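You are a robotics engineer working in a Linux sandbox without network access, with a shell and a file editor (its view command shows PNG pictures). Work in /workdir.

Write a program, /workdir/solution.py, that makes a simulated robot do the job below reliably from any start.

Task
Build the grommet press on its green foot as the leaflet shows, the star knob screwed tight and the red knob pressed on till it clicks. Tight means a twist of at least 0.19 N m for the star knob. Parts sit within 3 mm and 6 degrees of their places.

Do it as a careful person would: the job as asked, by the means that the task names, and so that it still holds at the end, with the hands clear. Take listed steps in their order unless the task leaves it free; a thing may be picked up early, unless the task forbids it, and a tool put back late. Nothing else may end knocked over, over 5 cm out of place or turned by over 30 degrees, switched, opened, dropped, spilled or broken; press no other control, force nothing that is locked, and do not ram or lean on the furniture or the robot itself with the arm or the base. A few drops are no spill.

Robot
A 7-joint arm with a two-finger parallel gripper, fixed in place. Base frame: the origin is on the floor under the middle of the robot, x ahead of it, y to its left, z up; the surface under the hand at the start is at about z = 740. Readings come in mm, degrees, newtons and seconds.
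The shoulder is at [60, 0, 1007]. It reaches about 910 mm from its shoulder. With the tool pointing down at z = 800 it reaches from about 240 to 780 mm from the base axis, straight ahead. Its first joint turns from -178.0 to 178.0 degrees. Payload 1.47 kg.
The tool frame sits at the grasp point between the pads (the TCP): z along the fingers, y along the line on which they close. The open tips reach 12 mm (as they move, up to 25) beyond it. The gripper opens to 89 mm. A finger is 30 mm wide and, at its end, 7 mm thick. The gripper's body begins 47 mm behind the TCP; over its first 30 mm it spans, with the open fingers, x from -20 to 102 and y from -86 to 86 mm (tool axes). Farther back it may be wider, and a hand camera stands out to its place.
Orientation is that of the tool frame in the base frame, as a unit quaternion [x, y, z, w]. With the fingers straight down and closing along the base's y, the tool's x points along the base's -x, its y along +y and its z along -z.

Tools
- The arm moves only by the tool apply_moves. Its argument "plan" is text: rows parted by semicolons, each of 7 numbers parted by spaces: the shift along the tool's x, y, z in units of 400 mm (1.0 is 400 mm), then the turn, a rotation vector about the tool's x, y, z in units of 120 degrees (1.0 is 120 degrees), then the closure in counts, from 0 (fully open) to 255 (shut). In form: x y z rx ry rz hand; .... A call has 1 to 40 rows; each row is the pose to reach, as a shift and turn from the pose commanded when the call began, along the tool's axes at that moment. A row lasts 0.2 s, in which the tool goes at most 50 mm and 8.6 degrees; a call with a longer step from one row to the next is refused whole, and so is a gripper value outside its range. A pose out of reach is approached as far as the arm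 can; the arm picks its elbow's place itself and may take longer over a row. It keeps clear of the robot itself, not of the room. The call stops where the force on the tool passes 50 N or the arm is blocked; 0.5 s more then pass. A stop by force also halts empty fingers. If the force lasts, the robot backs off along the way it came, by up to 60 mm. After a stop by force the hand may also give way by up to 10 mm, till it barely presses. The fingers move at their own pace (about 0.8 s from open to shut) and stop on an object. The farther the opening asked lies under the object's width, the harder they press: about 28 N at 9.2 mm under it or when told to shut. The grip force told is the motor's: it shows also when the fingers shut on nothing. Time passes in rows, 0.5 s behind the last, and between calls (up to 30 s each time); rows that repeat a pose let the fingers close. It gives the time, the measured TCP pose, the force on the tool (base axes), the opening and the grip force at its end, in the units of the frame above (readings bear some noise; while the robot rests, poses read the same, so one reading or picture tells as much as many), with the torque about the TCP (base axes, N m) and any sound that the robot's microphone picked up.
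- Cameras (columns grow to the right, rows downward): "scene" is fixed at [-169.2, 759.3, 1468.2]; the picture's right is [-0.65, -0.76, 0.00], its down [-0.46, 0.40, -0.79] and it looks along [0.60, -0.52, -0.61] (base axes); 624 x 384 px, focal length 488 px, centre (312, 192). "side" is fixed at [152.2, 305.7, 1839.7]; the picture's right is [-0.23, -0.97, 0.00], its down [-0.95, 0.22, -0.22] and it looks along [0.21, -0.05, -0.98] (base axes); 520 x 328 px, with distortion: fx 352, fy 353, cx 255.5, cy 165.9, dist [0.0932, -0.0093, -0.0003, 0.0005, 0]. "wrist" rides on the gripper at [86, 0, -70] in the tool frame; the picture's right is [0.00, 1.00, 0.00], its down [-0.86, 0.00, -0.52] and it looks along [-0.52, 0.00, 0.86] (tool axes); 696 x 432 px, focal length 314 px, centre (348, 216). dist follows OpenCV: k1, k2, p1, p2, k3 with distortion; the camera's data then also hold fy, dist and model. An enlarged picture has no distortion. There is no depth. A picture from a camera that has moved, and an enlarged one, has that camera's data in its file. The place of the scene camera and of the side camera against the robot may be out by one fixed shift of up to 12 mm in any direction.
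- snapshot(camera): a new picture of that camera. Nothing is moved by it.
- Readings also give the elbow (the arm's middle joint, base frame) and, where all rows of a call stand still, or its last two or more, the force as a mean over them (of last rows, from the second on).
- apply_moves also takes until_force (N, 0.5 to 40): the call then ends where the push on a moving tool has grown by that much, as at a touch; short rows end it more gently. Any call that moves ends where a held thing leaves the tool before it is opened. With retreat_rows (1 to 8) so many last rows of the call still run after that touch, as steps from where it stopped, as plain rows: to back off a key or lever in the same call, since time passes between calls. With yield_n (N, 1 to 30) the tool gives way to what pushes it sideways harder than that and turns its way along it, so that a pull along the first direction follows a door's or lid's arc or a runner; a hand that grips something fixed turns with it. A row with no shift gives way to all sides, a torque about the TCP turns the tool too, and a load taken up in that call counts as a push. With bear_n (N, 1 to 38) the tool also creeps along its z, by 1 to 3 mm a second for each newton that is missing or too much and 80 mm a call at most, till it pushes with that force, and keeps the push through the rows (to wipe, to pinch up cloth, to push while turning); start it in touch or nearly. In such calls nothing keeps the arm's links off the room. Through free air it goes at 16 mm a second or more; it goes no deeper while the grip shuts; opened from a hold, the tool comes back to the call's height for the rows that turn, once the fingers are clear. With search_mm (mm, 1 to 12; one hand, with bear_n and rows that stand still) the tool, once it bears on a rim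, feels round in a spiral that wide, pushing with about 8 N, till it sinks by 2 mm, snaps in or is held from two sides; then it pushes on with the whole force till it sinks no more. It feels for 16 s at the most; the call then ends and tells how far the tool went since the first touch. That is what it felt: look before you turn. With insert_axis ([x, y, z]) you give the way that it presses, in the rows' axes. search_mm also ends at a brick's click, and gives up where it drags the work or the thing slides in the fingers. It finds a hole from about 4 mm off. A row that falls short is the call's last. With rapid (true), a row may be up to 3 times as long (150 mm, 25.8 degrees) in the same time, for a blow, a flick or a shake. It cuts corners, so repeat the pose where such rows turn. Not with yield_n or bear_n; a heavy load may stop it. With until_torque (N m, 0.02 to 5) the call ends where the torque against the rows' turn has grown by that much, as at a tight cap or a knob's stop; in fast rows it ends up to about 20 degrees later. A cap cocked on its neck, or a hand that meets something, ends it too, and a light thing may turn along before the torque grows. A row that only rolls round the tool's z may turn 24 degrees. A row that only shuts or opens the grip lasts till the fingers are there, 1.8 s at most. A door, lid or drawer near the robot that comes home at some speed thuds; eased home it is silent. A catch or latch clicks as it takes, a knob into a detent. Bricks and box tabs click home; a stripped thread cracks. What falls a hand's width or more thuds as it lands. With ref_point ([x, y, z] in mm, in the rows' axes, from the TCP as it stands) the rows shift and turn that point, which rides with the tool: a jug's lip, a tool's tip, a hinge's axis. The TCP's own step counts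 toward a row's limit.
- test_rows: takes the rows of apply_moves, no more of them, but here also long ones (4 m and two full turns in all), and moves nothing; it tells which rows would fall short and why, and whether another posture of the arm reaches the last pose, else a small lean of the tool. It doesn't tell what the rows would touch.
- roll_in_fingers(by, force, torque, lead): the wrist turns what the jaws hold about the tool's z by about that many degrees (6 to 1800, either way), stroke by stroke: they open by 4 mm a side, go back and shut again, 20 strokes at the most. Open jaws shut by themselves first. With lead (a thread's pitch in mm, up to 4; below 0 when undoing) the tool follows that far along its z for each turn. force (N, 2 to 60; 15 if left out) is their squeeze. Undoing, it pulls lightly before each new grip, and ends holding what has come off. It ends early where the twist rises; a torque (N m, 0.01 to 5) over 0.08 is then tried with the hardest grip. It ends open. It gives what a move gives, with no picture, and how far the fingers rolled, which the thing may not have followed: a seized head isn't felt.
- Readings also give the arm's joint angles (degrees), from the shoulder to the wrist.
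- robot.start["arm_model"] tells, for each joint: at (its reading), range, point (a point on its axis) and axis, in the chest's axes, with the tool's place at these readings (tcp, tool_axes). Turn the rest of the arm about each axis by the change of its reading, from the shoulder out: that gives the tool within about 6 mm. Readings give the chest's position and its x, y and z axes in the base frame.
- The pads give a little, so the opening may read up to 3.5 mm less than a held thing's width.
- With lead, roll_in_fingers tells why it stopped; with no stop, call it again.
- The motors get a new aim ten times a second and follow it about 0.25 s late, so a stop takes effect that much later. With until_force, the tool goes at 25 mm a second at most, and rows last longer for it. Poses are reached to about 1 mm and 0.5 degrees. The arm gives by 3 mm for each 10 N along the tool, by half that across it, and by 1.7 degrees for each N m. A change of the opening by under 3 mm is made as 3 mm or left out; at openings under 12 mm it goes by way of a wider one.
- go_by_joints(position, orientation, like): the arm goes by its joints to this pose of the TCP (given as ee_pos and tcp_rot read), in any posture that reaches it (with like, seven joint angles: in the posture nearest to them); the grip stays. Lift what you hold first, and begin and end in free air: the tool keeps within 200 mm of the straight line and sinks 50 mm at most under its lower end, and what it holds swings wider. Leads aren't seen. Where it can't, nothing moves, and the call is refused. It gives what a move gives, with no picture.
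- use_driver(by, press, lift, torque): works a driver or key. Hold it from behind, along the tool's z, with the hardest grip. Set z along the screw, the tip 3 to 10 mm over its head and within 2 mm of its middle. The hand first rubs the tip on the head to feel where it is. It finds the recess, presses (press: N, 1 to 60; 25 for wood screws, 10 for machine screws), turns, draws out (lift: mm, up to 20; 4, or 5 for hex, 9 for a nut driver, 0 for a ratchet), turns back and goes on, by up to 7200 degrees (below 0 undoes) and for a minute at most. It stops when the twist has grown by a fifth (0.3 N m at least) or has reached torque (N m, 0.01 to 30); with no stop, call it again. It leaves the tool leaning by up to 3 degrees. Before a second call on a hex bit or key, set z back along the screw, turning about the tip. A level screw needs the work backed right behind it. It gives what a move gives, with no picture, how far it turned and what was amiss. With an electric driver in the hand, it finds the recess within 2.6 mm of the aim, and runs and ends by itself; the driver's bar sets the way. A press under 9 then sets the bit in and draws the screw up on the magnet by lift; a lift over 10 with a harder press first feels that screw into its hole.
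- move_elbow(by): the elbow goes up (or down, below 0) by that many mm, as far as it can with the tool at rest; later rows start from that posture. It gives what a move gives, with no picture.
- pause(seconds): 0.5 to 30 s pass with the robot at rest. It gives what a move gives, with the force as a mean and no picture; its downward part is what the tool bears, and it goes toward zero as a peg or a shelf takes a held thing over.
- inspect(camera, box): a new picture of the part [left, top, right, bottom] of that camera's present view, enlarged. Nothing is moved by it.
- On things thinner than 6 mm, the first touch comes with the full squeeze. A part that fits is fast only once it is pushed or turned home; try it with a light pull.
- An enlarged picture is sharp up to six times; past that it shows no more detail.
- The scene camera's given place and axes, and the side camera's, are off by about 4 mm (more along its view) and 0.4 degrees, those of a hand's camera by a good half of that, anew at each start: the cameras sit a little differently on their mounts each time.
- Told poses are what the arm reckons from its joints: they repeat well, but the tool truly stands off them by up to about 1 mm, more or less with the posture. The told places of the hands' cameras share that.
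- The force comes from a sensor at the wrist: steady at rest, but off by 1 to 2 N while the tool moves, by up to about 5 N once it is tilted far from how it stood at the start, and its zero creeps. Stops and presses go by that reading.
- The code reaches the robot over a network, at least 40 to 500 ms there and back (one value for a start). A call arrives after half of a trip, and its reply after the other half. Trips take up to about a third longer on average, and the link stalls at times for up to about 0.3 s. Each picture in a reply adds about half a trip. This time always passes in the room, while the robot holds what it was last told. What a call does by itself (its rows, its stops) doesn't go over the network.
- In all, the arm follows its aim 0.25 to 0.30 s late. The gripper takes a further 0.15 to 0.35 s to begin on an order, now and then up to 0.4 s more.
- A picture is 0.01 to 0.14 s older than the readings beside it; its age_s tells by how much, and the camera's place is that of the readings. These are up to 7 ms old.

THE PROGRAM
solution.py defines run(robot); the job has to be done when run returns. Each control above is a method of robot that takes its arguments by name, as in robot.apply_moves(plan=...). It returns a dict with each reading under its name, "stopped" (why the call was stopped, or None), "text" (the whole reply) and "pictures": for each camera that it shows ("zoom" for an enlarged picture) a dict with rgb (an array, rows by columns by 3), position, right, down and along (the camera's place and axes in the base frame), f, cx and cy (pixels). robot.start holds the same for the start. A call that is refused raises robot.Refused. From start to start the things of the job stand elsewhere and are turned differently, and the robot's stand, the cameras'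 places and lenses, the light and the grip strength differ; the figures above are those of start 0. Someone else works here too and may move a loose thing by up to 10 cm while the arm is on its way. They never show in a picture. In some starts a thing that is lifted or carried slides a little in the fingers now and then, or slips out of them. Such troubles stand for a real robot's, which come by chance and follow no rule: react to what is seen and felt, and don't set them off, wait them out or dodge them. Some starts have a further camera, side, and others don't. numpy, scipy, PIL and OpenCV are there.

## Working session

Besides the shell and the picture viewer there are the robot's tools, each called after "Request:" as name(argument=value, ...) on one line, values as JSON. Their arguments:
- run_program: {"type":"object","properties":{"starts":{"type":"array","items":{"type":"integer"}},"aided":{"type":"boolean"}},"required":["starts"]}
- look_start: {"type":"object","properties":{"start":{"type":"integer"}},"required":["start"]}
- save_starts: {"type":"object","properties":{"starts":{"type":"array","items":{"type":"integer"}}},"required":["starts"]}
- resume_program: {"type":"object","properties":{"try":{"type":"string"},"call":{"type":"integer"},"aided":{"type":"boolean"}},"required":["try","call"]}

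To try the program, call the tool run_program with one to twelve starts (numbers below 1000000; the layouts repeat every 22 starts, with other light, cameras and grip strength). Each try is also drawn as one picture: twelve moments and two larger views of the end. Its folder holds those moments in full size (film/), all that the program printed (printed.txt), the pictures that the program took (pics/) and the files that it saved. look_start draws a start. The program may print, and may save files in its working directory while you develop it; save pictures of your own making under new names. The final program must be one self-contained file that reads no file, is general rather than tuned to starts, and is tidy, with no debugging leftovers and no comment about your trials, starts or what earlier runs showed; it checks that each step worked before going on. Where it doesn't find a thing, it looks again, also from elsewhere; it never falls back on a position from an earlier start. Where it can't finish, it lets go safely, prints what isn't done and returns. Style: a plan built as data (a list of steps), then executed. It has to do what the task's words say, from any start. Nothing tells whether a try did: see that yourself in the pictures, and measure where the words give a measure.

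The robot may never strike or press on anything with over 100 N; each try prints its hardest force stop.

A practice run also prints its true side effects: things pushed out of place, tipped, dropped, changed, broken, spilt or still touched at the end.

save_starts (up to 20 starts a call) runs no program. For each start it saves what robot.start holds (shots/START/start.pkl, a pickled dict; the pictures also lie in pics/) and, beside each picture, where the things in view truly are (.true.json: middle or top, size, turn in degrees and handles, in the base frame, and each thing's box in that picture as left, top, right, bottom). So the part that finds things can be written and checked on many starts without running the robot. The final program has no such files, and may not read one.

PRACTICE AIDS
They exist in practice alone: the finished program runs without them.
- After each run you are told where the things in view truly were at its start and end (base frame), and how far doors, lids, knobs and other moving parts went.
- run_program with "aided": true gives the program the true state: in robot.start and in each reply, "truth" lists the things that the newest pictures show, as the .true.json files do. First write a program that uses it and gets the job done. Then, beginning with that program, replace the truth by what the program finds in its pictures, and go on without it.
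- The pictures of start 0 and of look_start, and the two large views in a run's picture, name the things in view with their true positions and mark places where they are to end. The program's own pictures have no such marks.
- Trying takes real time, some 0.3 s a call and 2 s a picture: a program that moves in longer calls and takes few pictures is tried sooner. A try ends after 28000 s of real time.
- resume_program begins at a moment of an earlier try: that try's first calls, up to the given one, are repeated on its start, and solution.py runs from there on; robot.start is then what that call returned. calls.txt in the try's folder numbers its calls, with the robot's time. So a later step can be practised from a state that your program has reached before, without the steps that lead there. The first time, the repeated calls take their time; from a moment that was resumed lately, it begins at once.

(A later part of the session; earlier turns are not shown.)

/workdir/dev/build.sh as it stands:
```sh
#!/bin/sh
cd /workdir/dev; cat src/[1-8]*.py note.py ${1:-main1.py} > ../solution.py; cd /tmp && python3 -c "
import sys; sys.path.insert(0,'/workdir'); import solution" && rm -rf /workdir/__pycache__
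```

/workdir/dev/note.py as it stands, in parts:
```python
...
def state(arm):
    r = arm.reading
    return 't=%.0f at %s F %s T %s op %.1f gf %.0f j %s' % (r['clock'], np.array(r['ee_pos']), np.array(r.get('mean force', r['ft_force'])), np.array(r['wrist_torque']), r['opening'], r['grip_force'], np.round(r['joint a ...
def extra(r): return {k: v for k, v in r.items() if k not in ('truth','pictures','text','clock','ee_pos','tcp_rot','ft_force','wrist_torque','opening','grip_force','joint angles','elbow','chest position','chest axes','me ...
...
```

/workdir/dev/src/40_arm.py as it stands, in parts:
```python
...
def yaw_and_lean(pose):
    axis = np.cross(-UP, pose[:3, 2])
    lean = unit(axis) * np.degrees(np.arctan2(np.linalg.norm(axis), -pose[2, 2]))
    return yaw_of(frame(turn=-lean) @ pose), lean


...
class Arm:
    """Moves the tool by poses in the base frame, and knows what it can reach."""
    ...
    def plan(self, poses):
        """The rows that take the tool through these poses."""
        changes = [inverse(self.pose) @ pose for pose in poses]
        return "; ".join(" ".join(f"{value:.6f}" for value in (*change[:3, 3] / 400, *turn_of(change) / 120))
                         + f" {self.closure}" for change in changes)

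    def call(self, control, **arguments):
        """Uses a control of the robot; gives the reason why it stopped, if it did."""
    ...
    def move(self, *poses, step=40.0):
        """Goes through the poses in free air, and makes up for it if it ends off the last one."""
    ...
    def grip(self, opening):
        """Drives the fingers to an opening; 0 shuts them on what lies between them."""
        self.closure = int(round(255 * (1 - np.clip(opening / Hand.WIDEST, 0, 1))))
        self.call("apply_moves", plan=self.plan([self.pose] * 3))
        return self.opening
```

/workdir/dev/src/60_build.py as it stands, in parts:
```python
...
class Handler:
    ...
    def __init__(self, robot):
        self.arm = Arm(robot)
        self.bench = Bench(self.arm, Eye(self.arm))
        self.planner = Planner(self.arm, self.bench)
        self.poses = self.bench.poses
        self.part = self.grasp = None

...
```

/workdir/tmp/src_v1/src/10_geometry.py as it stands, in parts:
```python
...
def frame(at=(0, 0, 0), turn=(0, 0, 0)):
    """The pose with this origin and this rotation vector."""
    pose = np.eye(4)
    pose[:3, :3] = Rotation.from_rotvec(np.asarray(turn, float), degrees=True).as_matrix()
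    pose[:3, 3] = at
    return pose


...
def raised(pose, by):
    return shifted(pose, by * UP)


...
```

View /workdir/tmp/a.png

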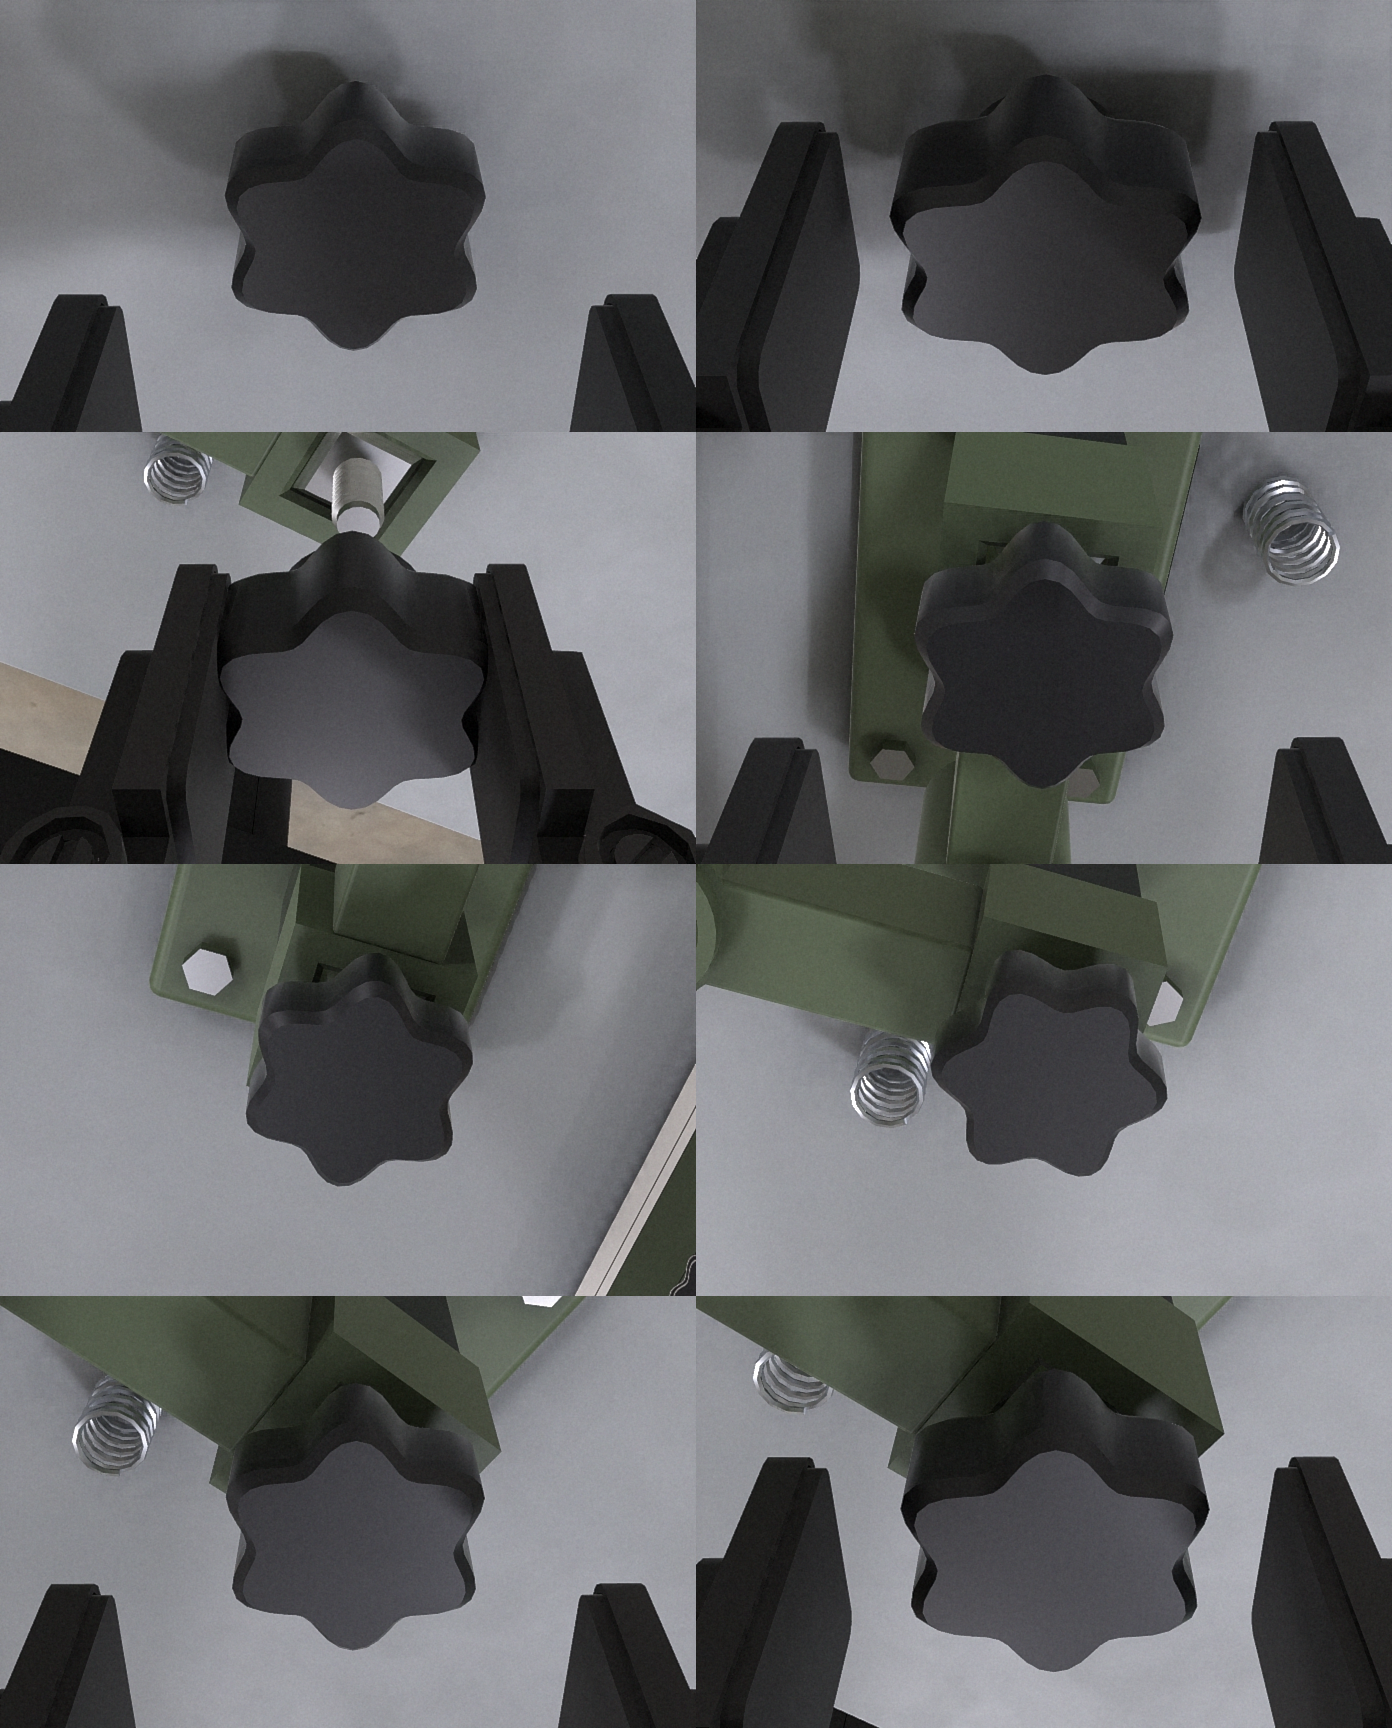

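```bash
cd /workdir/dev; cat src/10_geometry*; cat src/55_planner*
```

```text
"""Builds the grommet press: finds the parts with the cameras and fits them in the leaflet's order.

Lengths are in mm, angles in degrees, forces in N. Poses are 4 x 4 matrices in the base frame.
"""
from collections import namedtuple
from contextlib import suppress
from copy import copy
from itertools import islice, product, repeat

import cv2
import numpy as np
from scipy.spatial.transform import Rotation

TABLE = 740.0
BASE = np.eye(3)
X, Y, Z = BASE
UP = Z


# ---------------------------------------------------------------- poses

def frame(at=(0, 0, 0), turn=(0, 0, 0)):
    """The pose with this origin and this rotation vector."""
    pose = np.eye(4)
    pose[:3, :3] = Rotation.from_rotvec(np.asarray(turn, float), degrees=True).as_matrix()
    pose[:3, 3] = at
    return pose


def standing(x, y, yaw=0.0, height=0.0):
    """The pose of an upright thing whose underside is at this height over the table."""
    return frame((x, y, TABLE + height), (0, 0, yaw))


def shifted(pose, by):
    pose = pose.copy()
    pose[:3, 3] += by
    return pose


def raised(pose, by):
    return shifted(pose, by * UP)


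def inverse(pose):
    return np.linalg.inv(pose)


def apply(pose, points):
    return np.asarray(points, float) @ pose[:3, :3].T + pose[:3, 3]


def turn_of(pose):
    return Rotation.from_matrix(pose[:3, :3]).as_rotvec(degrees=True)


def yaw_of(pose):
    return np.degrees(np.arctan2(pose[1, 0], pose[0, 0]))


def tilt_of(pose):
    return np.degrees(np.arccos(np.clip(pose[2, 2], -1, 1)))


def wrap(angle, period=360.0):
    return (angle + period / 2) % period - period / 2


def unit(vectors):
    return vectors / (np.linalg.norm(vectors, axis=-1, keepdims=True) + 1e-12)


def grid(*axes):
    return np.stack(np.meshgrid(*axes, indexing="ij"), -1).reshape(-1, len(axes))


def span(reach, step):
    """Even steps from -reach to reach, with zero among them."""
    count = int(np.ceil(reach / step))
    return np.arange(-count, count + 1) * step


# ---------------------------------------------------------------- shapes

class Body:
    """An upright solid: a round, box or star section whose size follows (size, height) pairs.

    A box is longer along x by twice `longer`; `bore` is a hole of the same section;
    `lean` moves the section along y for each mm of height. The rings of the pairs listed in `smooth`
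    show only as part of the outline, those in `blank` not at all.
    """

    LOBE = 2.3

    def __init__(self, section, outer, bore=(), at=(0, 0), longer=0.0, lean=0.0, smooth=(), blank=()):
        self.section, self.at, self.longer, self.lean = section, np.array(at, float), longer, lean
        self.outer = np.array(outer, float)
        self.bore = np.array(bore, float).reshape(-1, 2)
        self.smooth, self.blank = smooth, blank

    def size_at(self, x, y):
        if self.section == "box":
            return np.maximum(np.abs(x) - self.longer, np.abs(y))
        if self.section == "star":
            return np.hypot(x, y) - self.LOBE * np.cos(6 * np.arctan2(y, x))
        return np.hypot(x, y)

    def depth(self, points, hollow=True):
        """About how far the points lie inside the solid; below zero outside."""
        z = points[..., 2]
        size = self.size_at(points[..., 0] - self.at[0], points[..., 1] - self.at[1] - self.lean * z)
        depth = np.minimum(np.interp(z, self.outer[:, 1], self.outer[:, 0]) - size,
                           np.minimum(z - self.outer[0, 1], self.outer[-1, 1] - z))
        if hollow and len(self.bore):
            bore = np.interp(z, self.bore[:, 1], self.bore[:, 0], left=-99)
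            depth = np.minimum(depth, size - bore)
        return depth

    def outline(self, size, z, count):
        """Points round the section, with their directions."""
        if self.section == "box":
            corners = self.corners(size, z)
            sides = np.roll(corners, -1, 0) - corners
            along = (np.arange(count // 4) + 1) / (count // 4 + 1)
            points = corners[:, None] + along[:, None] * sides[:, None]
            return points.reshape(-1, 3), np.repeat(unit(sides), count // 4, 0)
        angle = (np.arange(count) + 0.5) * 2 * np.pi / count
        radius = size + (self.LOBE * np.cos(6 * angle) if self.section == "star" else 0)
        points = np.stack([radius * np.cos(angle), radius * np.sin(angle), 0 * angle], 1)
        return points + [*self.at, z], unit(np.roll(points, -1, 0) - np.roll(points, 1, 0))

    def corners(self, size, z):
        a, b = size + self.longer, size
        return np.array([[a, b, z], [-a, b, z], [-a, -b, z], [a, -b, z]]) + [*self.at, 0] + [0, self.lean * z, 0]

    def skin(self, step):
        """Points all over the solid's outside, about `step` apart."""
        heights = np.linspace(self.outer[0, 1], self.outer[-1, 1], int(np.ptp(self.outer[:, 1]) / step) + 2)
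        rings = [(np.interp(z, self.outer[:, 1], self.outer[:, 0]), z) for z in heights]
        rings += [(size, heights[-1]) for size in np.arange(self.outer[-1, 0] - step, 0, -step)]
        found = [self.outline(size, z, 4 * int(2 * (size + self.longer) / step + 2))[0] for size, z in rings]
        return np.vstack(found + [self.corners(*ring) for ring in rings if self.section == "box"])

    def flanks(self, size, z, eye):
        """Where the upright lines that a camera at `eye` sees cross this height."""
        if self.section == "box":
            return self.corners(size, z)
        way = eye[:2] - self.at
        half = np.arccos(min(1.0, size / (np.linalg.norm(way) + 1e-6)))
        angle = np.arctan2(way[1], way[0]) + np.array([half, -half])
        return np.stack([size * np.cos(angle), size * np.sin(angle), 0 * angle], 1) + [*self.at, z]

    def edges(self, eye):
        """Points on the solid's edges and on its outline as seen from `eye`, with their directions."""
        found = []
        for index, (size, z) in enumerate(np.vstack([self.outer, self.bore])):
            count = 96 if self.section == "star" else 4 * int(np.clip(round(0.7 * size + 3), 6, 18))
            points, ways = self.outline(size, z, count)
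            shown = np.full(count, index not in self.blank)
            if index in self.smooth:
                shown = self.depth(points + 1.5 * unit(points - eye)) < 0
            found.append((points[shown], ways[shown]))
        for low, high in zip(self.outer, self.outer[1:]):
            count = int(min(high[1] - low[1], 64) / 4)
            if count and self.section != "star":
                start, end = self.flanks(*low, eye), self.flanks(*high, eye)
                along = (np.arange(count) + 0.5) / count
                points = start[:, None] + along[:, None] * (end - start)[:, None]
                found.append((points.reshape(-1, 3), np.repeat(unit(end - start), count, 0)))
        return found


class Coil(Body):
    """A wire wound round z, whose height follows (turns, height) pairs; from outside it counts as a cylinder."""

    def __init__(self, radius, wire, course):
        self.radius, self.wire, self.course = radius, wire, np.array(course, float).T
        super().__init__("round", [(radius + wire, 0), (radius + wire, self.course[1, -1] + wire)])

    def depth(self, points, hollow=True):
        if not hollow:
            return super().depth(points, hollow)
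        x, y, z = np.moveaxis(points, -1, 0)
        share = np.arctan2(y, x) / (2 * np.pi)
        turn = share + np.round(np.interp(z, *self.course[::-1]) - share)
        return self.wire - np.hypot(np.hypot(x, y) - self.radius, z - np.interp(turn, *self.course, left=-9, right=-9))

    def edges(self, eye):
        turn = np.linspace(0, self.course[0, -1], 170)
        angle = 2 * np.pi * turn
        line = np.stack([self.radius * np.cos(angle), self.radius * np.sin(angle), np.interp(turn, *self.course)], 1)
        ways = unit(np.gradient(line, axis=0))
        side = self.wire * unit(np.cross(ways, eye - line))
        return [(line + side, ways), (line - side, ways)]


class Shape:
    """A thing made of bodies, with its origin in its underside.

    It looks the same after a turn by `period` about its z; 0 stands for a round thing.
    """

    def __init__(self, name, tint, period, *bodies):
        self.name, self.tint, self.period, self.bodies = name, tint, period, bodies
        self.height = max(body.outer[-1, 1] for body in bodies)
        self.hull = [np.vstack([body.corners(size, z) if body.section == "box" else body.outline(size, z, 24)[0]
                                for size, z in body.outer]) for body in bodies]
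        points = np.vstack(self.hull)
        self.middle = (points.min(0) + points.max(0)) / 2
        self.corners = points
        self.radius = np.linalg.norm(points - self.middle, axis=1).max()
        self.skin = np.vstack([body.skin(max(4.0, self.radius / 35)) for body in bodies])

    def about(self, point):
        """The same shape, to be turned about this point of it when it is fitted to pictures."""
        shape = copy(self)
        shape.middle = np.asarray(point, float)
        return shape

    def twins(self, pose):
        """The poses that look the same as this one; a tilted round thing's first twin has its y level."""
        level = np.degrees(np.arctan2(pose[2, 1], pose[2, 0])) if not self.period and 5 < tilt_of(pose) < 175 else 0
        return [pose @ frame(turn=(0, 0, level + turn)) for turn in range(0, 360, self.period or 15)]

    def twin_like(self, pose, other):
        """The twin of the pose that is turned most like the other pose."""
        between = inverse(pose) @ other
        turn = np.degrees(np.arctan2(between[1, 0] - between[0, 1], between[0, 0] + between[1, 1]))
        return pose @ frame(turn=(0, 0, turn - (wrap(turn, self.period) if self.period else 0)))

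    def yaws(self, pose):
        """How far the thing has to be turned on its ground to look the same again."""
        return 360 if 5 < tilt_of(pose) < 175 else self.period

    def spins(self, pose):
        """The twins that pictures tell from the pose, which only a coil has."""
        coiled = isinstance(self.bodies[0], Coil)
        return [pose @ frame(turn=(0, 0, turn)) for turn in range(0, 360, 24 if coiled else 360)]

    def resting(self, turn):
        """The pose that lays the thing, turned so, on the plane z = 0 with its middle over the origin."""
        pose = frame(turn=turn)
        return shifted(pose, -np.append(apply(pose, self.middle)[:2], apply(pose, self.corners)[:, 2].min()))

    def depth(self, points, hollow=True):
        return np.max([body.depth(points, hollow) for body in self.bodies], axis=0)

    def edges(self, eye):
        """The edge points that the thing doesn't itself hide from `eye`, with their directions."""
        found = [edge for body in self.bodies for edge in body.edges(eye)]
        points, ways = np.vstack([edge[0] for edge in found]), np.vstack([edge[1] for edge in found])
        seen = ~self.hides(points, eye, min(2 * self.radius, 150), 0.05)
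        return points[seen], ways[seen]

    def hides(self, points, eye, within, by):
        """Which points' sight lines to `eye` cut the thing deeper than `by`, within this distance of them."""
        steps = np.concatenate([[0.3, 0.7], np.arange(1.2, 12, 1.0), np.arange(12, within, 2.5)])
        return self.depth(points[:, None] + steps[:, None] * unit(eye - points)[:, None]).max(1) > by


# ---------------------------------------------------------------- planning grasps and ways

# Where a part is to go: the poses to choose from, the height that the fingers must stay above,
# how far the tool may lean there, what a degree of that costs, and what each of the poses costs.
Goal = namedtuple("Goal", "poses floor lean fuss costs", defaults=[repeat(0)])
# The part's pose, the tool's pose in the part's frame, the part's width, the opening to come with, and where it goes.
Grasp = namedtuple("Grasp", "merit pose hold width opening place", defaults=[None] * 5)


def bite_limit(pose, width, floor):
    """How far the fingertips may go on from this pose before a corner of theirs comes down to the floor."""
    return (pose[2, 3] - Hand.PAD * abs(pose[2, 0]) - (width / 2 + 16) * abs(pose[2, 1]) - floor) / -pose[2, 2]


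def key_of(pose):
    return (np.round(pose, 1) + 0).tobytes()


def alike(pose, other):
    return np.abs(pose - other)[:3, :3].max() < 0.2 and np.abs(pose - other)[:3, 3].max() < 6


def lean_of(pose):
    return 180 - tilt_of(pose)


def rise_over(part, pose, tool):
    """How far over this tool pose the fingertips are well above the part."""
    return apply(pose, part.corners)[:, 2].max() + 22 - apply(tool, [(x, 0, 25) for x in (-15, 15)])[:, 2].min()


def frees(part, pose, hold, hand):
    """Whether the open hand can rise from its hold without brushing the part."""
    tool, skin = pose @ hold, apply(pose, part.skin)
    return all(hand.clearance(raised(tool, by), skin, 3) > 2 for by in np.arange(0, rise_over(part, pose, tool), 12))


class Planner:
    """Chooses grasps and ways that keep the hand clear of what stands on the table."""

    ROOMY, BITE, STEEPEST, NO_WAY = 16.0, 12.0, 61.0, -30.0

    def __init__(self, arm, bench):
        self.arm, self.bench = arm, bench
        self.failed = []

    def room(self, pose, hand, points, rise):
        """The merit of coming straight down to a tool pose: mostly the gap that it leaves to the points."""
        slack, roll = min(self.arm.slack(pose), self.arm.slack(raised(pose, rise))), abs(self.arm.roll(pose))
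        corners, bend = apply(pose, hand.corners), self.arm.bend(pose)
        if (slack < 4 or bend < 9 or roll > self.arm.ROLL_LIMIT or lean_of(pose) > self.STEEPEST + 1
                or corners[:, 2].min() < TABLE + 1 or not self.bench.free_of_walls(corners)):
            return -99.0
        points, gap = points[points[:, 2] > corners[:, 2].min() - 0.5], self.ROOMY
        for by in np.linspace(0, rise, int(rise / 25) + 2):
            gap = hand.clearance(raised(pose, by), points, gap)
            if gap < 1.4:
                return -99.0
        return gap - 4 * ramp(slack, 15, 4) - 5 * ramp(bend, 18, 9) - 6 * ramp(roll, 140, 172) - roll / 200

    def near(self, part, pose):
        points = self.bench.points(part)
        return points[np.linalg.norm(points[:, :2] - pose[:2, 3], axis=1) < 330]

    def parking(self, part, turn):
        """A goal at a free spot within easy reach, for a part that is to rest turned so."""
        spots = apply(self.bench.site, grid(np.arange(-130, 101, 23), span(450, 25), [0]))
        points = self.bench.points(part)[::3, :2]
        space = np.array([np.linalg.norm(points - spot[:2], axis=1).min() for spot in spots]) - part.radius
        reach = np.linalg.norm((spots - self.arm.shoulder)[:, :2], axis=1)
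        far = np.linalg.norm((spots - self.bench.poses[part][:3, 3])[:, :2], axis=1)
        edge = ramp(apply(inverse(self.bench.site), spots)[:, 0], -60, -130)
        spot = spots[np.argmax(np.minimum(space, 110) - 150 * ramp(abs(reach - 460), 70, 200) - far / 12 - 15 * edge)]
        poses = [standing(*spot[:2], yaw) @ part.resting(turn) for yaw in range(0, 360, 30)]
        return Goal(poses, TABLE + 2.8, self.STEEPEST, 0.05)

    def relay(self, part):
        """The grasp that takes a part to a free spot and leaves it as near to upright as can be; None if none does.

        A part that has to be laid down first is turned so as to suit the grasp that comes next.
        """
        pose, goals = self.bench.poses[part], [self.parking(part, turn) for turn in RESTS[part]]
        for index, goal in enumerate(goals):
            grasp = self.grasp(part, pose, GRIPS[part], goal)
            if grasp and index:
                costs = [(25 - self.onward(part, place, goals[:index])) / 2 for place in goal.poses]
                note("onward", costs)
                return self.grasp(part, pose, GRIPS[part], goal._replace(costs=costs)) or grasp
            if grasp:
                return grasp
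        return None

    def onward(self, part, pose, goals):
        """The merit of a grasp that takes a part from this pose to the first of the goals that it can."""
        grasps = (self.grasp(part, pose, GRIPS[part], goal) for goal in goals)
        return next((max(grasp.merit - 5 * rank, -10) for rank, grasp in enumerate(grasps) if grasp), -25)

    def refuge(self, part, hold, opening):
        """Where to put a held part down: upright if the hold allows it, or else turned as it is."""
        for turn in ((0, 0, 0), turn_of(self.bench.poses[part])):
            merit, place = self.destination(part, self.parking(part, turn), hold, opening)
            if merit > 0:
                return place
        raise Trouble(f"there's no room to put the {part.name} down")

    def destination(self, part, goal, hold, opening):
        """The goal's pose that leaves the hand most room, with its merit."""
        hand, points = Hand(opening), self.near(part, goal.poses[0])
        options = [(self.room(pose @ hold, hand, points, 75) - cost, pose)
                   for pose, cost in zip(goal.poses, goal.costs)]
        return max(options, key=lambda option: option[0])

    def holds(self, part, lying, grips, goal):
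        """The holds that suit the part both where it lies and at its goal, as grasps with their own merits."""
        points, found = self.bench.points(part), []
        leans = [frame(turn=(0, lean, 0)) for lean in span(60, 5)]
        offsets = [frame((offset, 0, 0)) for offset in span(12, 3)]
        for grip, pose, side in product(grips, part.twins(lying), (1, -1)):
            middle, across = apply(pose, grip.at), side * pose[:3, :3] @ grip.axis
            if abs(across[2]) > 0.4 or abs(goal.poses[0][2, :3] @ grip.axis) > 0.2:
                continue
            down = unit(across[2] * across - UP)
            upright = frame(middle)
            upright[:3, :3] = np.column_stack([np.cross(across, down), across, down])
            under = (np.linalg.norm(points[:, :2] - middle[:2], axis=1) < 20) & (points[:, 2] < middle[2] - 3)
            ground, carry = points[under, 2].max(initial=TABLE) + 1.8, goal.poses[0] @ inverse(pose)
            lever = np.hypot(*(middle - apply(pose, part.middle))[:2])
            for lean in leans:
                first, last = lean_of(upright @ lean), lean_of(carry @ upright @ lean)
                if first > self.STEEPEST or last > goal.lean:
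                    continue
                for offset in offsets:
                    here, aside = upright @ lean @ offset, abs(offset[0, 3])
                    bite = min(self.BITE, bite_limit(here, grip.width, ground),
                               bite_limit(carry @ here, grip.width, goal.floor))
                    if bite >= 2 and aside <= max(first + last, goal.lean - 10) / 5:
                        tool = here @ frame((0, 0, bite - Hand.tip(grip.width)))
                        merit = (1.5 * min(bite, 6) - aside / 4 - max(0, aside - 8) - 20 * abs(across[2])
                                 - lever / 6 - first / 20 - goal.fuss * last
                                 - 6 * sum(alike(tool, other) for other in self.failed))
                        found.append((Grasp(merit, pose, inverse(pose) @ tool, grip.width), tool))
        best = {key_of(tool): grasp for grasp, tool in sorted(found, key=lambda find: find[0].merit)}
        return sorted(best.values(), key=lambda grasp: -grasp.merit)

    def grasp(self, part, lying, grips, goal):
        """The grasp that leaves the hand most room both where the part lies and where it goes; None if none does."""
        points, best = self.near(part, lying), Grasp(self.NO_WAY)
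        hands, rooms = {grip.width + extra: Hand(grip.width + extra) for grip in grips for extra in (1.5, 8, 18)}, {}
        for grasp in self.holds(part, lying, grips, goal):
            if grasp.merit + 1.1 * self.ROOMY <= best.merit:
                break
            tool = grasp.pose @ grasp.hold
            for opening, cost in ((grasp.width + 18, 0), (grasp.width + 8, 5)):
                here = self.room(tool, hands[opening], points, rise_over(part, grasp.pose, tool))
                if grasp.merit - cost + here + (here + self.ROOMY) / 20 <= best.merit:
                    continue
                key = opening, key_of(grasp.hold)
                if key not in rooms:
                    clear = hands[grasp.width + 1.5].clearance(grasp.hold, part.skin) > 0.2 and all(
                        frees(part, pose, grasp.hold, hands[opening]) for pose in (grasp.pose, goal.poses[0]))
                    rooms[key] = self.destination(part, goal, grasp.hold, opening) if clear else (-99.0, None)
                there, place = rooms[key]
                merit = grasp.merit - cost + min(here, there) + (here + there) / 20
                if merit > best.merit:
                    best = grasp._replace(merit=merit, opening=opening, place=place)
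        return None if best.pose is None else best

    def stroke(self, part):
        """The two tool poses between which shut fingertips on a part's top draw it best into the open."""
        pose, hand, options = self.bench.poses[part], Hand(0), []
        skin, points = apply(pose, part.skin), self.near(part, pose)
        crown = skin[skin[:, 2] > skin[:, 2].max() - 0.5].mean(0) + Hand.tip(0) * UP
        outward = unit((self.parking(part, (0, 0, 0)).poses[0][:3, 3] - crown) * (X + Y))
        for heading, ahead in product(range(0, 360, 15), (0, 3, 6, 9)):
            way, far = frame(turn=(0, 0, heading))[:3, 0], 2 * (13 - ahead)
            gaps = np.array([self.bench.gaps(skin + gone * way, part) for gone in np.linspace(0, far, 5)])
            if (gaps < np.minimum(gaps[0], 0) - 0.5).any() or not self.bench.inside(crown + far * way, -25):
                continue
            gain = np.sqrt(np.clip(gaps, 0, 35) + 2).sum(1)
            for yaw in (heading, heading + 180):
                ends = [tool_pose(crown + (ahead + gone) * way, yaw) for gone in (0, far)]
                room = min(self.room(end, hand, points, 50) for end in ends)
                if room > self.NO_WAY:
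                    options.append((gain[-1] - gain[0] + far * way @ outward / 12 + room / 8, ends))
        note("stroke", len(options), max([option[0] for option in options] or [0]))
        if not options:
            raise Trouble(f"there's no room to take the {part.name}")
        return max(options, key=lambda option: option[0])[1]

    def clear_height(self, pose, hand, load, points):
        """The lowest height of the tool at which the hand and its load pass well clear of everything."""
        lowest = apply(pose, np.vstack([hand.corners, load]))[:, 2].min()
        for height in pose[2, 3] + TABLE - lowest + np.arange(22, 400, 12):
            there = raised(pose, height - pose[2, 3])
            hit = False
            if len(load):
                box = apply(inverse(there), points)
                hit = ((box > load.min(0) - 18) & (box < load.max(0) + 18)).all(1).any()
            if not hit and hand.clearance(there, points, 18.0) >= 18:
                break
        return height

    def way(self, goal, part=None, hold=None):
        """Poses up, across and down to a goal. A part is carried just high enough to pass over what's on the way."""
        hand, points = Hand(self.arm.opening), self.bench.points(part)
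        load = np.zeros((0, 3)) if part is None else apply(inverse(hold), part.corners)
        poses = [self.arm.pose] + self.arm.sweep(self.arm.pose, goal)
        heights = np.array([self.clear_height(pose, hand, load, points) for pose in poses])
        if part is None:
            heights[:] = max(heights.max(), TABLE + 160, min(poses[0][2, 3], goal[2, 3]))
        else:
            foot = apply(self.bench.poses[FOOT], FOOT.skin)[:, :2]
            for index, pose in enumerate(poses):
                if np.linalg.norm(foot - apply(pose @ inverse(hold), part.middle)[:2], axis=1).min() < 45:
                    heights[index] = max(heights[index], goal[2, 3])
        way = []
        for index in range(1, len(poses)):
            height = heights[max(index - 2, 0):index + 2].max()
            for pose in poses[index - 1:index + 1]:
                pose = self.arm.within_reach(raised(pose, height - pose[2, 3]), 3)
                if not way or np.abs(pose - way[-1]).max() > 1e-3:
                    way.append(pose)
        return way + [goal]
```

```bash
cd /workdir; grep -h "seated star" runs/02[0-3]*/log.txt | cut -c1-200; grep -h "seated " runs/023*/log.txt | cut -c1-160
```

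```text
seated star knob [ 0.63 -0.39  1.08] [ 0.04 -0.04  0.35] 0.66 k45
seated star knob [-0.04 -0.39  0.39] [-0.04  0.03  0.2 ] 0.71 k36
seated star knob [ 0.33  0.58 -1.16] [ 0.02 -0.    0.72] 0.47 k30
seated star knob [0.01 0.19 0.37] [-0.04 -0.    1.04] 0.67 k18
seated star knob [ 0.17 -0.64 -0.38] [-0.04 -0.05  1.81] 0.65 k22
seated star knob [0.01 0.01 0.43] [ 0.02 -0.01  2.03] 0.70 k19
seated star knob [-0.02 -0.14  0.33] [ 0.02 -0.04  2.65] 0.75 k24
seated star knob [-0.18  0.13  0.27] [-0.01 -0.03  1.45] 0.56 k19
seated star knob [-0.1   0.13  0.15] [-0.05 -0.07  1.24] 0.68 k24
seated star knob [ 0.61  0.06 -1.06] [ 0.01 -0.05 -0.22] 0.61 k24
seated star knob [-0.62 -0.01  0.75] [0.   0.04 2.21] 0.60 k19
seated star knob [ 0.06  0.05 -0.11] [-0.01  0.02  2.09] 0.77 k19
seated die [ 0.1   0.06 -0.42] [-0.01  0.02  0.  ] 0.83 k4
seated riser [ 0.48 -0.52  0.05] [ 0.06 -0.02 -0.14] 0.80 k9
seated head [ 0.02 -0.16 -0.94] [ 0.03  0.4  -0.  ] 0.66 k14
seated star knob [ 0.17 -0.64 -0.38] [-0.04 -0.05  1.81] 0.65 k22
seated spring [ 0.98  0.36 -1.43] [ -0.    -0.03 -95.93] 0.79 k27
seated ram [-0.6  -0.34 -1.27] [ 0.02  0.   -0.  ] 0.70 k32
seated red knob [ 0.2   1.07 -0.45] [-0.03  0.03 -0.  ] 0.69 k37
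seated die [ 0.64 -0.   -1.32] [-0.01 -0.04  0.  ] 0.88 k4
seated riser [0.57 0.52 0.23] [ 0.07  0.01 -1.21] 0.80 k9
seated head [ 0.7   0.26 -0.71] [-0.05  0.31 -0.05] 0.67 k14
seated star knob [0.01 0.01 0.43] [ 0.02 -0.01  2.03] 0.70 k19
seated spring [-0.59  0.79 -1.23] [ -0.02   0.04 -48.03] 0.77 k36
seated ram [-0.46 -0.48 -0.71] [ 0.02 -0.05 -0.  ] 0.67 k41
seated red knob [ 0.29  1.03 -0.34] [-0.05  0.05  0.  ] 0.79 k46
seated die [ 0.65 -0.1  -1.11] [ 0.02 -0.04 -0.  ] 0.85 k4
seated riser [ 0.49 -0.18 -0.48] [-0.05 -0.01 -0.12] 0.86 k9
seated head [ 0.56 -0.55  0.01] [-0.01  0.2   0.09] 0.70 k19
seated star knob [-0.02 -0.14  0.33] [ 0.02 -0.04  2.65] 0.75 k24
seated spring [ 0.83  0.65 -2.  ] [  0.03   0.   -47.99] 0.73 k29
seated ram [-0.93 -0.22 -2.02] [-0.03 -0.01 -0.  ] 0.74 k34
seated red knob [ 0.01  1.13 -0.62] [-0.06  0.03 -0.  ] 0.82 k39
seated die [ 0.67 -0.68 -1.28] [-0.02 -0.04  0.  ] 0.84 k4
seated riser [ 0.63  0.07 -0.34] [-0.09 -0.05  0.72] 0.74 k9
seated head [ 0.75 -0.17 -1.66] [0.04 0.25 0.2 ] 0.51 k14
seated star knob [-0.18  0.13  0.27] [-0.01 -0.03  1.45] 0.56 k19
seated spring [-0.55 -0.08  0.02] [ -0.03   0.01 143.99] 0.73 k24
seated ram [-0.49 -0.49 -0.78] [-0.   -0.03  0.  ] 0.56 k29
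seated red knob [ 0.49  0.89 -1.3 ] [-0.01  0.    0.  ] 0.57 k34
seated die [ 0.66 -0.06 -1.29] [ 0.02 -0.01  0.  ] 0.86 k4
seated riser [-0.11 -0.53  0.9 ] [ 0.07 -0.06 -0.07] 0.84 k9
seated head [ 0.58 -0.15 -1.72] [-0.01  0.17  0.2 ] 0.67 k14
seated star knob [-0.1   0.13  0.15] [-0.05 -0.07  1.24] 0.68 k24
seated spring [-0.67 -0.28 -2.15] [  -0.03   -0.01 -119.96] 0.71 k29
seated ram [-0.96  0.03 -0.58] [-0.05  0.06 -0.  ] 0.67 k34
seated red knob [0.64 0.95 0.08] [-0.06  0.04 -0.  ] 0.85 k39
seated die [ 0.03  0.08 -0.11] [ 0.01  0.02 -0.  ] 0.86 k4
seated riser [ 0.29  0.05 -0.39] [-0.01  0.07  0.22] 0.84 k9
seated head [ 0.58  0.09 -0.59] [ 0.03  0.1  -0.07] 0.67 k19
seated star knob [ 0.61  0.06 -1.06] [ 0.01 -0.05 -0.22] 0.61 k24
seated spring [-0.83  0.55 -1.25] [-0.01  0.   24.02] 0.73 k29
seated ram [-0.02 -0.69 -1.38] [-0.02 -0.1   0.  ] 0.67 k34
seated red knob [-1.07 -0.29 -0.23] [-0.01 -0.09  0.  ] 0.83 k39
seated die [0.04 0.65 0.65] [ 0.02  0.03 -0.  ] 0.79 k4
seated riser [-0.1   0.1   0.05] [ 0.   -0.06  0.01] 0.78 k9
seated head [ 0.48 -0.17  0.31] [0.1  0.29 0.03] 0.61 k14
seated star knob [-0.62 -0.01  0.75] [0.   0.04 2.21] 0.60 k19
seated spring [ 0.02 -0.69 -1.91] [  -0.02   -0.01 -120.  ] 0.68 k29
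seated ram [-0.   -0.04 -2.04] [ 0.07 -0.04 -0.  ] 0.59 k34
seated red knob [ 0.31  1.07 -0.35] [-0.05  0.05 -0.  ] 0.75 k39
seated die [ 0.32 -0.85 -1.88] [-0.03 -0.01  0.  ] 0.87 k4
seated riser [-0.1   0.55  0.05] [-0.02 -0.03  0.33] 0.83 k9
seated head [ 0.5   0.02 -0.53] [0.03 0.06 0.06] 0.67 k14
seated star knob [ 0.06  0.05 -0.11] [-0.01  0.02  2.09] 0.77 k19
seated spring [-0.74  0.28 -1.96] [ 0.01 -0.02  0.01] 0.76 k24
seated ram [-0.84  0.54 -0.84] [-0.02 -0.03 -0.  ] 0.66 k29
seated red knob [ 0.3   0.97 -1.11] [-0.03  0.03 -0.  ] 0.81 k34
```

```bash
cd /workdir; grep -h "^screw" runs/023*/log.txt | cut -c1-420 | grep -i "torque asked"; cat dev/note.py; cat dev/ed.py; cat dev/exp4.py
```

```text
screw t=422 at [619.9 140.3 887.4] F [-0.44 -1.01 -0.18] T [ 0.17 -0.09  0.02] op 54.5 gf 0 j [ 22  25 -10  97   6  59  99] {'stopped': 'the twist at the wrist rose to the torque asked for', 'fingers rolled': 133.0, 'strokes': 3}
screw t=374 at [619.9 140.1 885.6] F [-0.2   0.61 -0.29] T [-0.07 -0.04  0.  ] op 54.2 gf 0 j [ 22  25 -10  98   6  57  98] {'stopped': 'the twist at the wrist rose to the torque asked for', 'fingers rolled': 134.0, 'strokes': 3}
screw t=453 at [470.6  40.1 884.8] F [ 0.15 -0.07 -0.11] T [ 0.01  0.05 -0.01] op 54.3 gf 0 j [ -1  -4   7 136  -1  49  93] {'stopped': 'the twist at the wrist rose to the torque asked for', 'fingers rolled': 131.0, 'strokes': 3}
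screw t=382 at [520.4  39.9 886.5] F [ 0.4   0.38 -0.34] T [-0.04  0.05  0.  ] op 54.3 gf 0 j [  6   4  -1 126   0  50  93] {'stopped': 'the twist at the wrist rose to the torque asked for', 'fingers rolled': 132.0, 'strokes': 3}
screw t=427 at [520.3  40.7 883.6] F [-0.22  0.41  0.34] T [-0.02 -0.02 -0.01] op 54.0 gf 0 j [  6   5  -2 126   1  50  93] {'stopped': 'the twist at the wrist rose to the torque asked for', 'fingers rolled': 133.0, 'strokes': 3}
screw t=480 at [619.8  90.4 886. ] F [-0.11  0.8   0.23] T [-0.11 -0.02  0.  ] op 54.4 gf 0 j [ 28  25 -22 100  11  58  93] {'stopped': 'the twist at the wrist rose to the torque asked for', 'fingers rolled': 134.0, 'strokes': 3}
screw t=366 at [520.4  39.9 885.6] F [-0.19  0.54  0.04] T [-0.04 -0.06  0.  ] op 54.4 gf 0 j [  7   5  -2 126   0  50  93] {'stopped': 'the twist at the wrist rose to the torque asked for', 'fingers rolled': 133.0, 'strokes': 3}
screw t=372 at [519.3 190.2 887.5] F [0.22 0.1  0.32] T [-0.01  0.03  0.  ] op 54.3 gf 0 j [ 11  11  12 117  -4  52  -8] {'stopped': 'the twist at the wrist rose to the torque asked for', 'fingers rolled': 183.0, 'strokes': 4}


import pickle, time
np.set_printoptions(precision=2, suppress=True, linewidth=200)
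LOG = open('log.txt', 'w')
KEPT = []
def note(*a):
    def f(x):
        if isinstance(x, (float, np.floating)): return '%.2f' % x
        if isinstance(x, (list, tuple)): return '[' + ' '.join(f(y) for y in x) + ']'
        return str(x)
    print(*[f(x) for x in a], file=LOG, flush=True)
def pack(v): return dict(png=cv2.imencode('.png',v.rgb)[1], pose=v.pose, f=v.f, centre=v.centre, free=cv2.imencode('.png',v.free)[1])
def keep(view, *items):
    KEPT.append(dict(view=pack(view), items=[(s.name, p) for s, p in items]))
    pickle.dump(KEPT[-1], open('kept%03d.pkl' % (len(KEPT) - 1), 'wb'))
    return 'k%d' % (len(KEPT) - 1)
def state(arm):
    r = arm.reading
    return 't=%.0f at %s F %s T %s op %.1f gf %.0f j %s' % (r['clock'], np.array(r['ee_pos']), np.array(r.get('mean force', r['ft_force'])), np.array(r['wrist_torque']), r['opening'], r['grip_force'], np.round(r['joint angles']).astype(int))
def extra(r): return {k: v for k, v in r.items() if k not in ('truth','pictures','text','clock','ee_pos','tcp_rot','ft_force','wrist_torque','opening','grip_force','joint angles','elbow','chest position','chest axes','mean force',"joints allow a turn about the tool's z of")}
LAST = []
def remember(views): LAST[:] = views; return 'looked round'
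DUMPS = []
def dump(b):
    DUMPS.append(dict({s.name: p.copy() for s, p in b.poses.items()}, mount=b.bench.eye.mount, done=b.done, clock=b.arm.reading['clock'])); pickle.dump(DUMPS, open('poses.pkl', 'wb')); return 'p%d' % (len(DUMPS) - 1)
def sub(f,a,b):
    import glob
    f=glob.glob(f'/workdir/dev/src/{f}*.py')[0] if f.isdigit() else f
    s=open(f).read(); assert s.count(a)==1,(f,a,s.count(a)); open(f,'w').write(s.replace(a,b))


# practice only: lets each part fall once, somewhere on its way
class Clumsy(Builder):
    def __init__(self, robot):
        super().__init__(robot)
        self.rng = np.random.default_rng(int(abs(robot.start['ee_pos'][1]) * 10) + int(np.asarray(robot.start['pictures']['wrist']['rgb']).mean() * 1000))
        self.dropped = set()
    def travel(self, goal):
        if self.part is None or self.part in self.dropped or (DROP and self.part not in DROP):
            return super().travel(goal)
        self.dropped.add(self.part)
        rows = self.arm.steps(self.planner.way(goal, self.part, self.hold), 25, 8)
        n = min(len(rows), 1 + int(self.rng.uniform(0, 1.15) * len(rows)))
        if n > 8: self.arm.move(*rows[:n - 6], step=30); rows = rows[n - 6:]; n = 6
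        c = int(round(255 * (1 - (self.arm.opening + 5) / Hand.WIDEST)))
        a = self.arm.plan(rows[:n]); self.arm.closure = c
        b = self.arm.plan((rows[n:] + rows[-1:] * 4)[:4])
        note("DROP", self.part.name, n, len(rows), apply(inverse(self.poses[FOOT]), (rows[n - 1] @ inverse(self.hold))[:3, 3]))
        try: self.arm.call("apply_moves", plan=a + "; " + b)
        except Trouble as t: note(t)
        self.arm.grip(0)
        raise Trouble("let fall")
DROP = (RISER, HEAD, STAR, SPRING, RAM, PALM)
Builder = Clumsy
def run(robot):
    builder = Builder(robot)
    builder.build(PLAN)
    try:
        builder.let_go()
    except Trouble as trouble:
        print(f"While standing back: {trouble}.")
    left = [step.part.name for step in PLAN[builder.done:]]
    print(f"Not done: the {', the '.join(left)}." if left else "The press is built.")
```

```bash
cd /workdir/dev; cat > exp6.py <<'E'
def run(robot):
    arm = Arm(robot)
    print({k: v for k, v in extra(robot.start).items() if k != 'arm_model'}, robot.start['text'][:600])
    print(state(arm), yaw_and_lean(arm.pose))
    arm.call("pause", seconds=1)
    print(state(arm))
    arm.grip(0)
    y0 = yaw_and_lean(arm.pose)[0]; start = arm.pose
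    print(state(arm), y0)
    for k in range(1, 26):
        arm.call("apply_moves", plan=arm.plan([start @ frame(turn=(0, 0, k))] * 3))
        tz = arm.reading['wrist_torque'][2]
        print(k, '%.2f' % yaw_and_lean(arm.pose)[0], tz, arm.reading['ft_force'], arm.reading['opening'], arm.reading.get('heard'))
        if abs(tz) > 0.55: break
    arm.grip(55)
    arm.move(raised(arm.pose, 35))
    robot.inspect(camera="wrist", box=[232, 100, 464, 244])
E
python3 - <<'E'
s=open('/workdir/dev/exp6.py').read()
s=s.replace("    arm = Arm(robot)\n","    arm = Arm.__new__(Arm); arm.robot, arm.reading, arm.closure, arm.heard = robot, robot.start, int(255*(1-robot.start['opening']/88.8)), ''\n")
open('/workdir/dev/exp6.py','w').write(s)
E
./build.sh exp6.py
```

```text
(no output)
```

Request:
resume_program(try="024_start19", call=404, aided=true)

```text
start 19: the program ran to its end; ended at 1071 s after 14 calls; force stops 0; side effects: none; picture: runs/025_start19/film.png
truly, at the start (base frame, mm): brass die middle [576.0, 406.0, 776.0], turned -71.0 degrees; square riser middle [418.0, 72.0, 772.0], turned -16.0 degrees; press head middle [514.0, -56.0, 759.0], turned 103.0 degrees; return spring middle [445.0, 165.0, 755.0], turned -134.0 degrees; steel ram middle [556.0, 462.0, 796.0], turned -71.0 degrees; star knob middle [402.0, -140.0, 752.0], turned -81.0 degrees; palm knob middle [434.0, 548.0, 756.0], turned -103.0 degrees
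truly, at the end (base frame, mm): brass die middle [520.0, 220.0, 772.0], turned -138.0 degrees; square riser middle [520.0, 140.0, 788.0], turned 0.0 degrees; press head middle [520.0, 180.0, 839.0], turned -91.0 degrees; return spring middle [445.0, 165.0, 755.0], turned -134.0 degrees; steel ram middle [556.0, 462.0, 796.0], turned -71.0 degrees; star knob middle [520.0, 140.0, 866.0], turned -30.0 degrees; palm knob middle [434.0, 548.0, 756.0], turned -103.0 degrees; leaflet middle [732.0, 182.0, 873.0], turned -90.0 degrees; die holder middle [566.0, 434.0, 758.0], turned -71.0 degrees
{'stopped': 'the twist at the wrist rose to the torque asked for', 'fingers rolled': 180.0, 'strokes': 3} clock: 1052.8
ee_pos: [520.1, 140.5, 886.7]
tcp_rot: [0.755, -0.656, -0.008, 0.004]
ft_force: [-0.3, 0.2, -0.1]
mean force: [-0.35, 0.26, -0.15]
wrist_torque: [-0.06, -0.06, 0.0]
opening: 54.2
grip_force: 0.2
joint angles: [14.6, 8.2, 2.3, 120.7, 0.3, 52.0, 98.6]
elbow: [150.1, 26.0, 1288.9]
chest position: [0.3, 0.1, 1007.2]
chest axes: [[1.0, 0.0, 0.0], [0.0, 1.0, 0.0], [0.0, 0.0, 1.0]]
fingers rolled: 180.0
strokes: 3
stopped: the twist at the wrist rose to the torque asked for
t=1053 at [520.1 140.5 886.7] F [-0.35  0.26 -0.15] T [-0.06 -0.06  0.  ] op 54.2 gf 0 j [ 15   8   2 121   0  52  99] (np.float64(-81.97306641795787), array([ 0.26,  0.99, -0.  ]))
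t=1054 at [520.1 140.5 886.7] F [-0.33  0.22 -0.18] T [-0.05 -0.04  0.01] op 54.2 gf 0 j [ 15   8   2 121   0  52  99]
t=1056 at [520.  140.5 886.8] F [-0.42  0.19 -0.09] T [-0.07 -0.06 -0.02] op 36.0 gf 28 j [ 15   8   2 121   0  52  99] -81.97306641795787
1 -82.62 0.32 [-0.5, -0.1, -0.2] 36.0 None
2 -83.68 0.36 [0.5, 0.4, -0.1] 36.0 None
3 -84.81 0.34 [0.3, 0.1, 0.0] 36.0 None
4 -85.87 0.36 [0.2, -0.1, -0.2] 36.0 None
5 -87.41 0.36 [-0.3, 0.0, 0.1] 36.0 None
6 -87.73 0.36 [-0.3, -0.2, 0.0] 36.0 None
7 -89.03 0.35 [-0.9, -0.4, -0.3] 36.0 None
8 -89.84 0.35 [-1.5, -0.5, -0.3] 36.0 None
9 -90.32 0.81 [1.6, -1.5, -0.3] 36.0 None
```

```bash
cd /workdir/dev; cat > exp6.py <<'E'
def run(robot):
    arm = Arm.__new__(Arm); arm.robot, arm.reading, arm.closure, arm.heard = robot, robot.start, int(255*(1-robot.start['opening']/88.8)), ''
    arm.grip(0)
    start = arm.pose
    out = []
    for k in list(range(-3, -91, -6)) + list(range(-87, -8, 3)):
        arm.call("apply_moves", plan=arm.plan([start @ frame((0, 0, k / 240), turn=(0, 0, k))] * 2))
        out.append('%.0f:%.2f' % (yaw_and_lean(arm.pose)[0], arm.reading['wrist_torque'][2]))
    print(*out)
    for n in range(4):
        arm.grip(50); arm.grip(0)
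        s = arm.call("apply_moves", plan=arm.plan([arm.pose @ frame(turn=(0, 0, 0.4 * k)) for k in range(1, 31)]), until_torque=(0.25, 0.25, 0.5, 0.5)[n])
        print(s, yaw_and_lean(arm.pose)[0], arm.reading['wrist_torque'], arm.reading.get('heard'), arm.reading['clock'])
    arm.grip(55)
    arm.move(raised(arm.pose, 35))
E
./build.sh exp6.py
```

```text
(no output)
```

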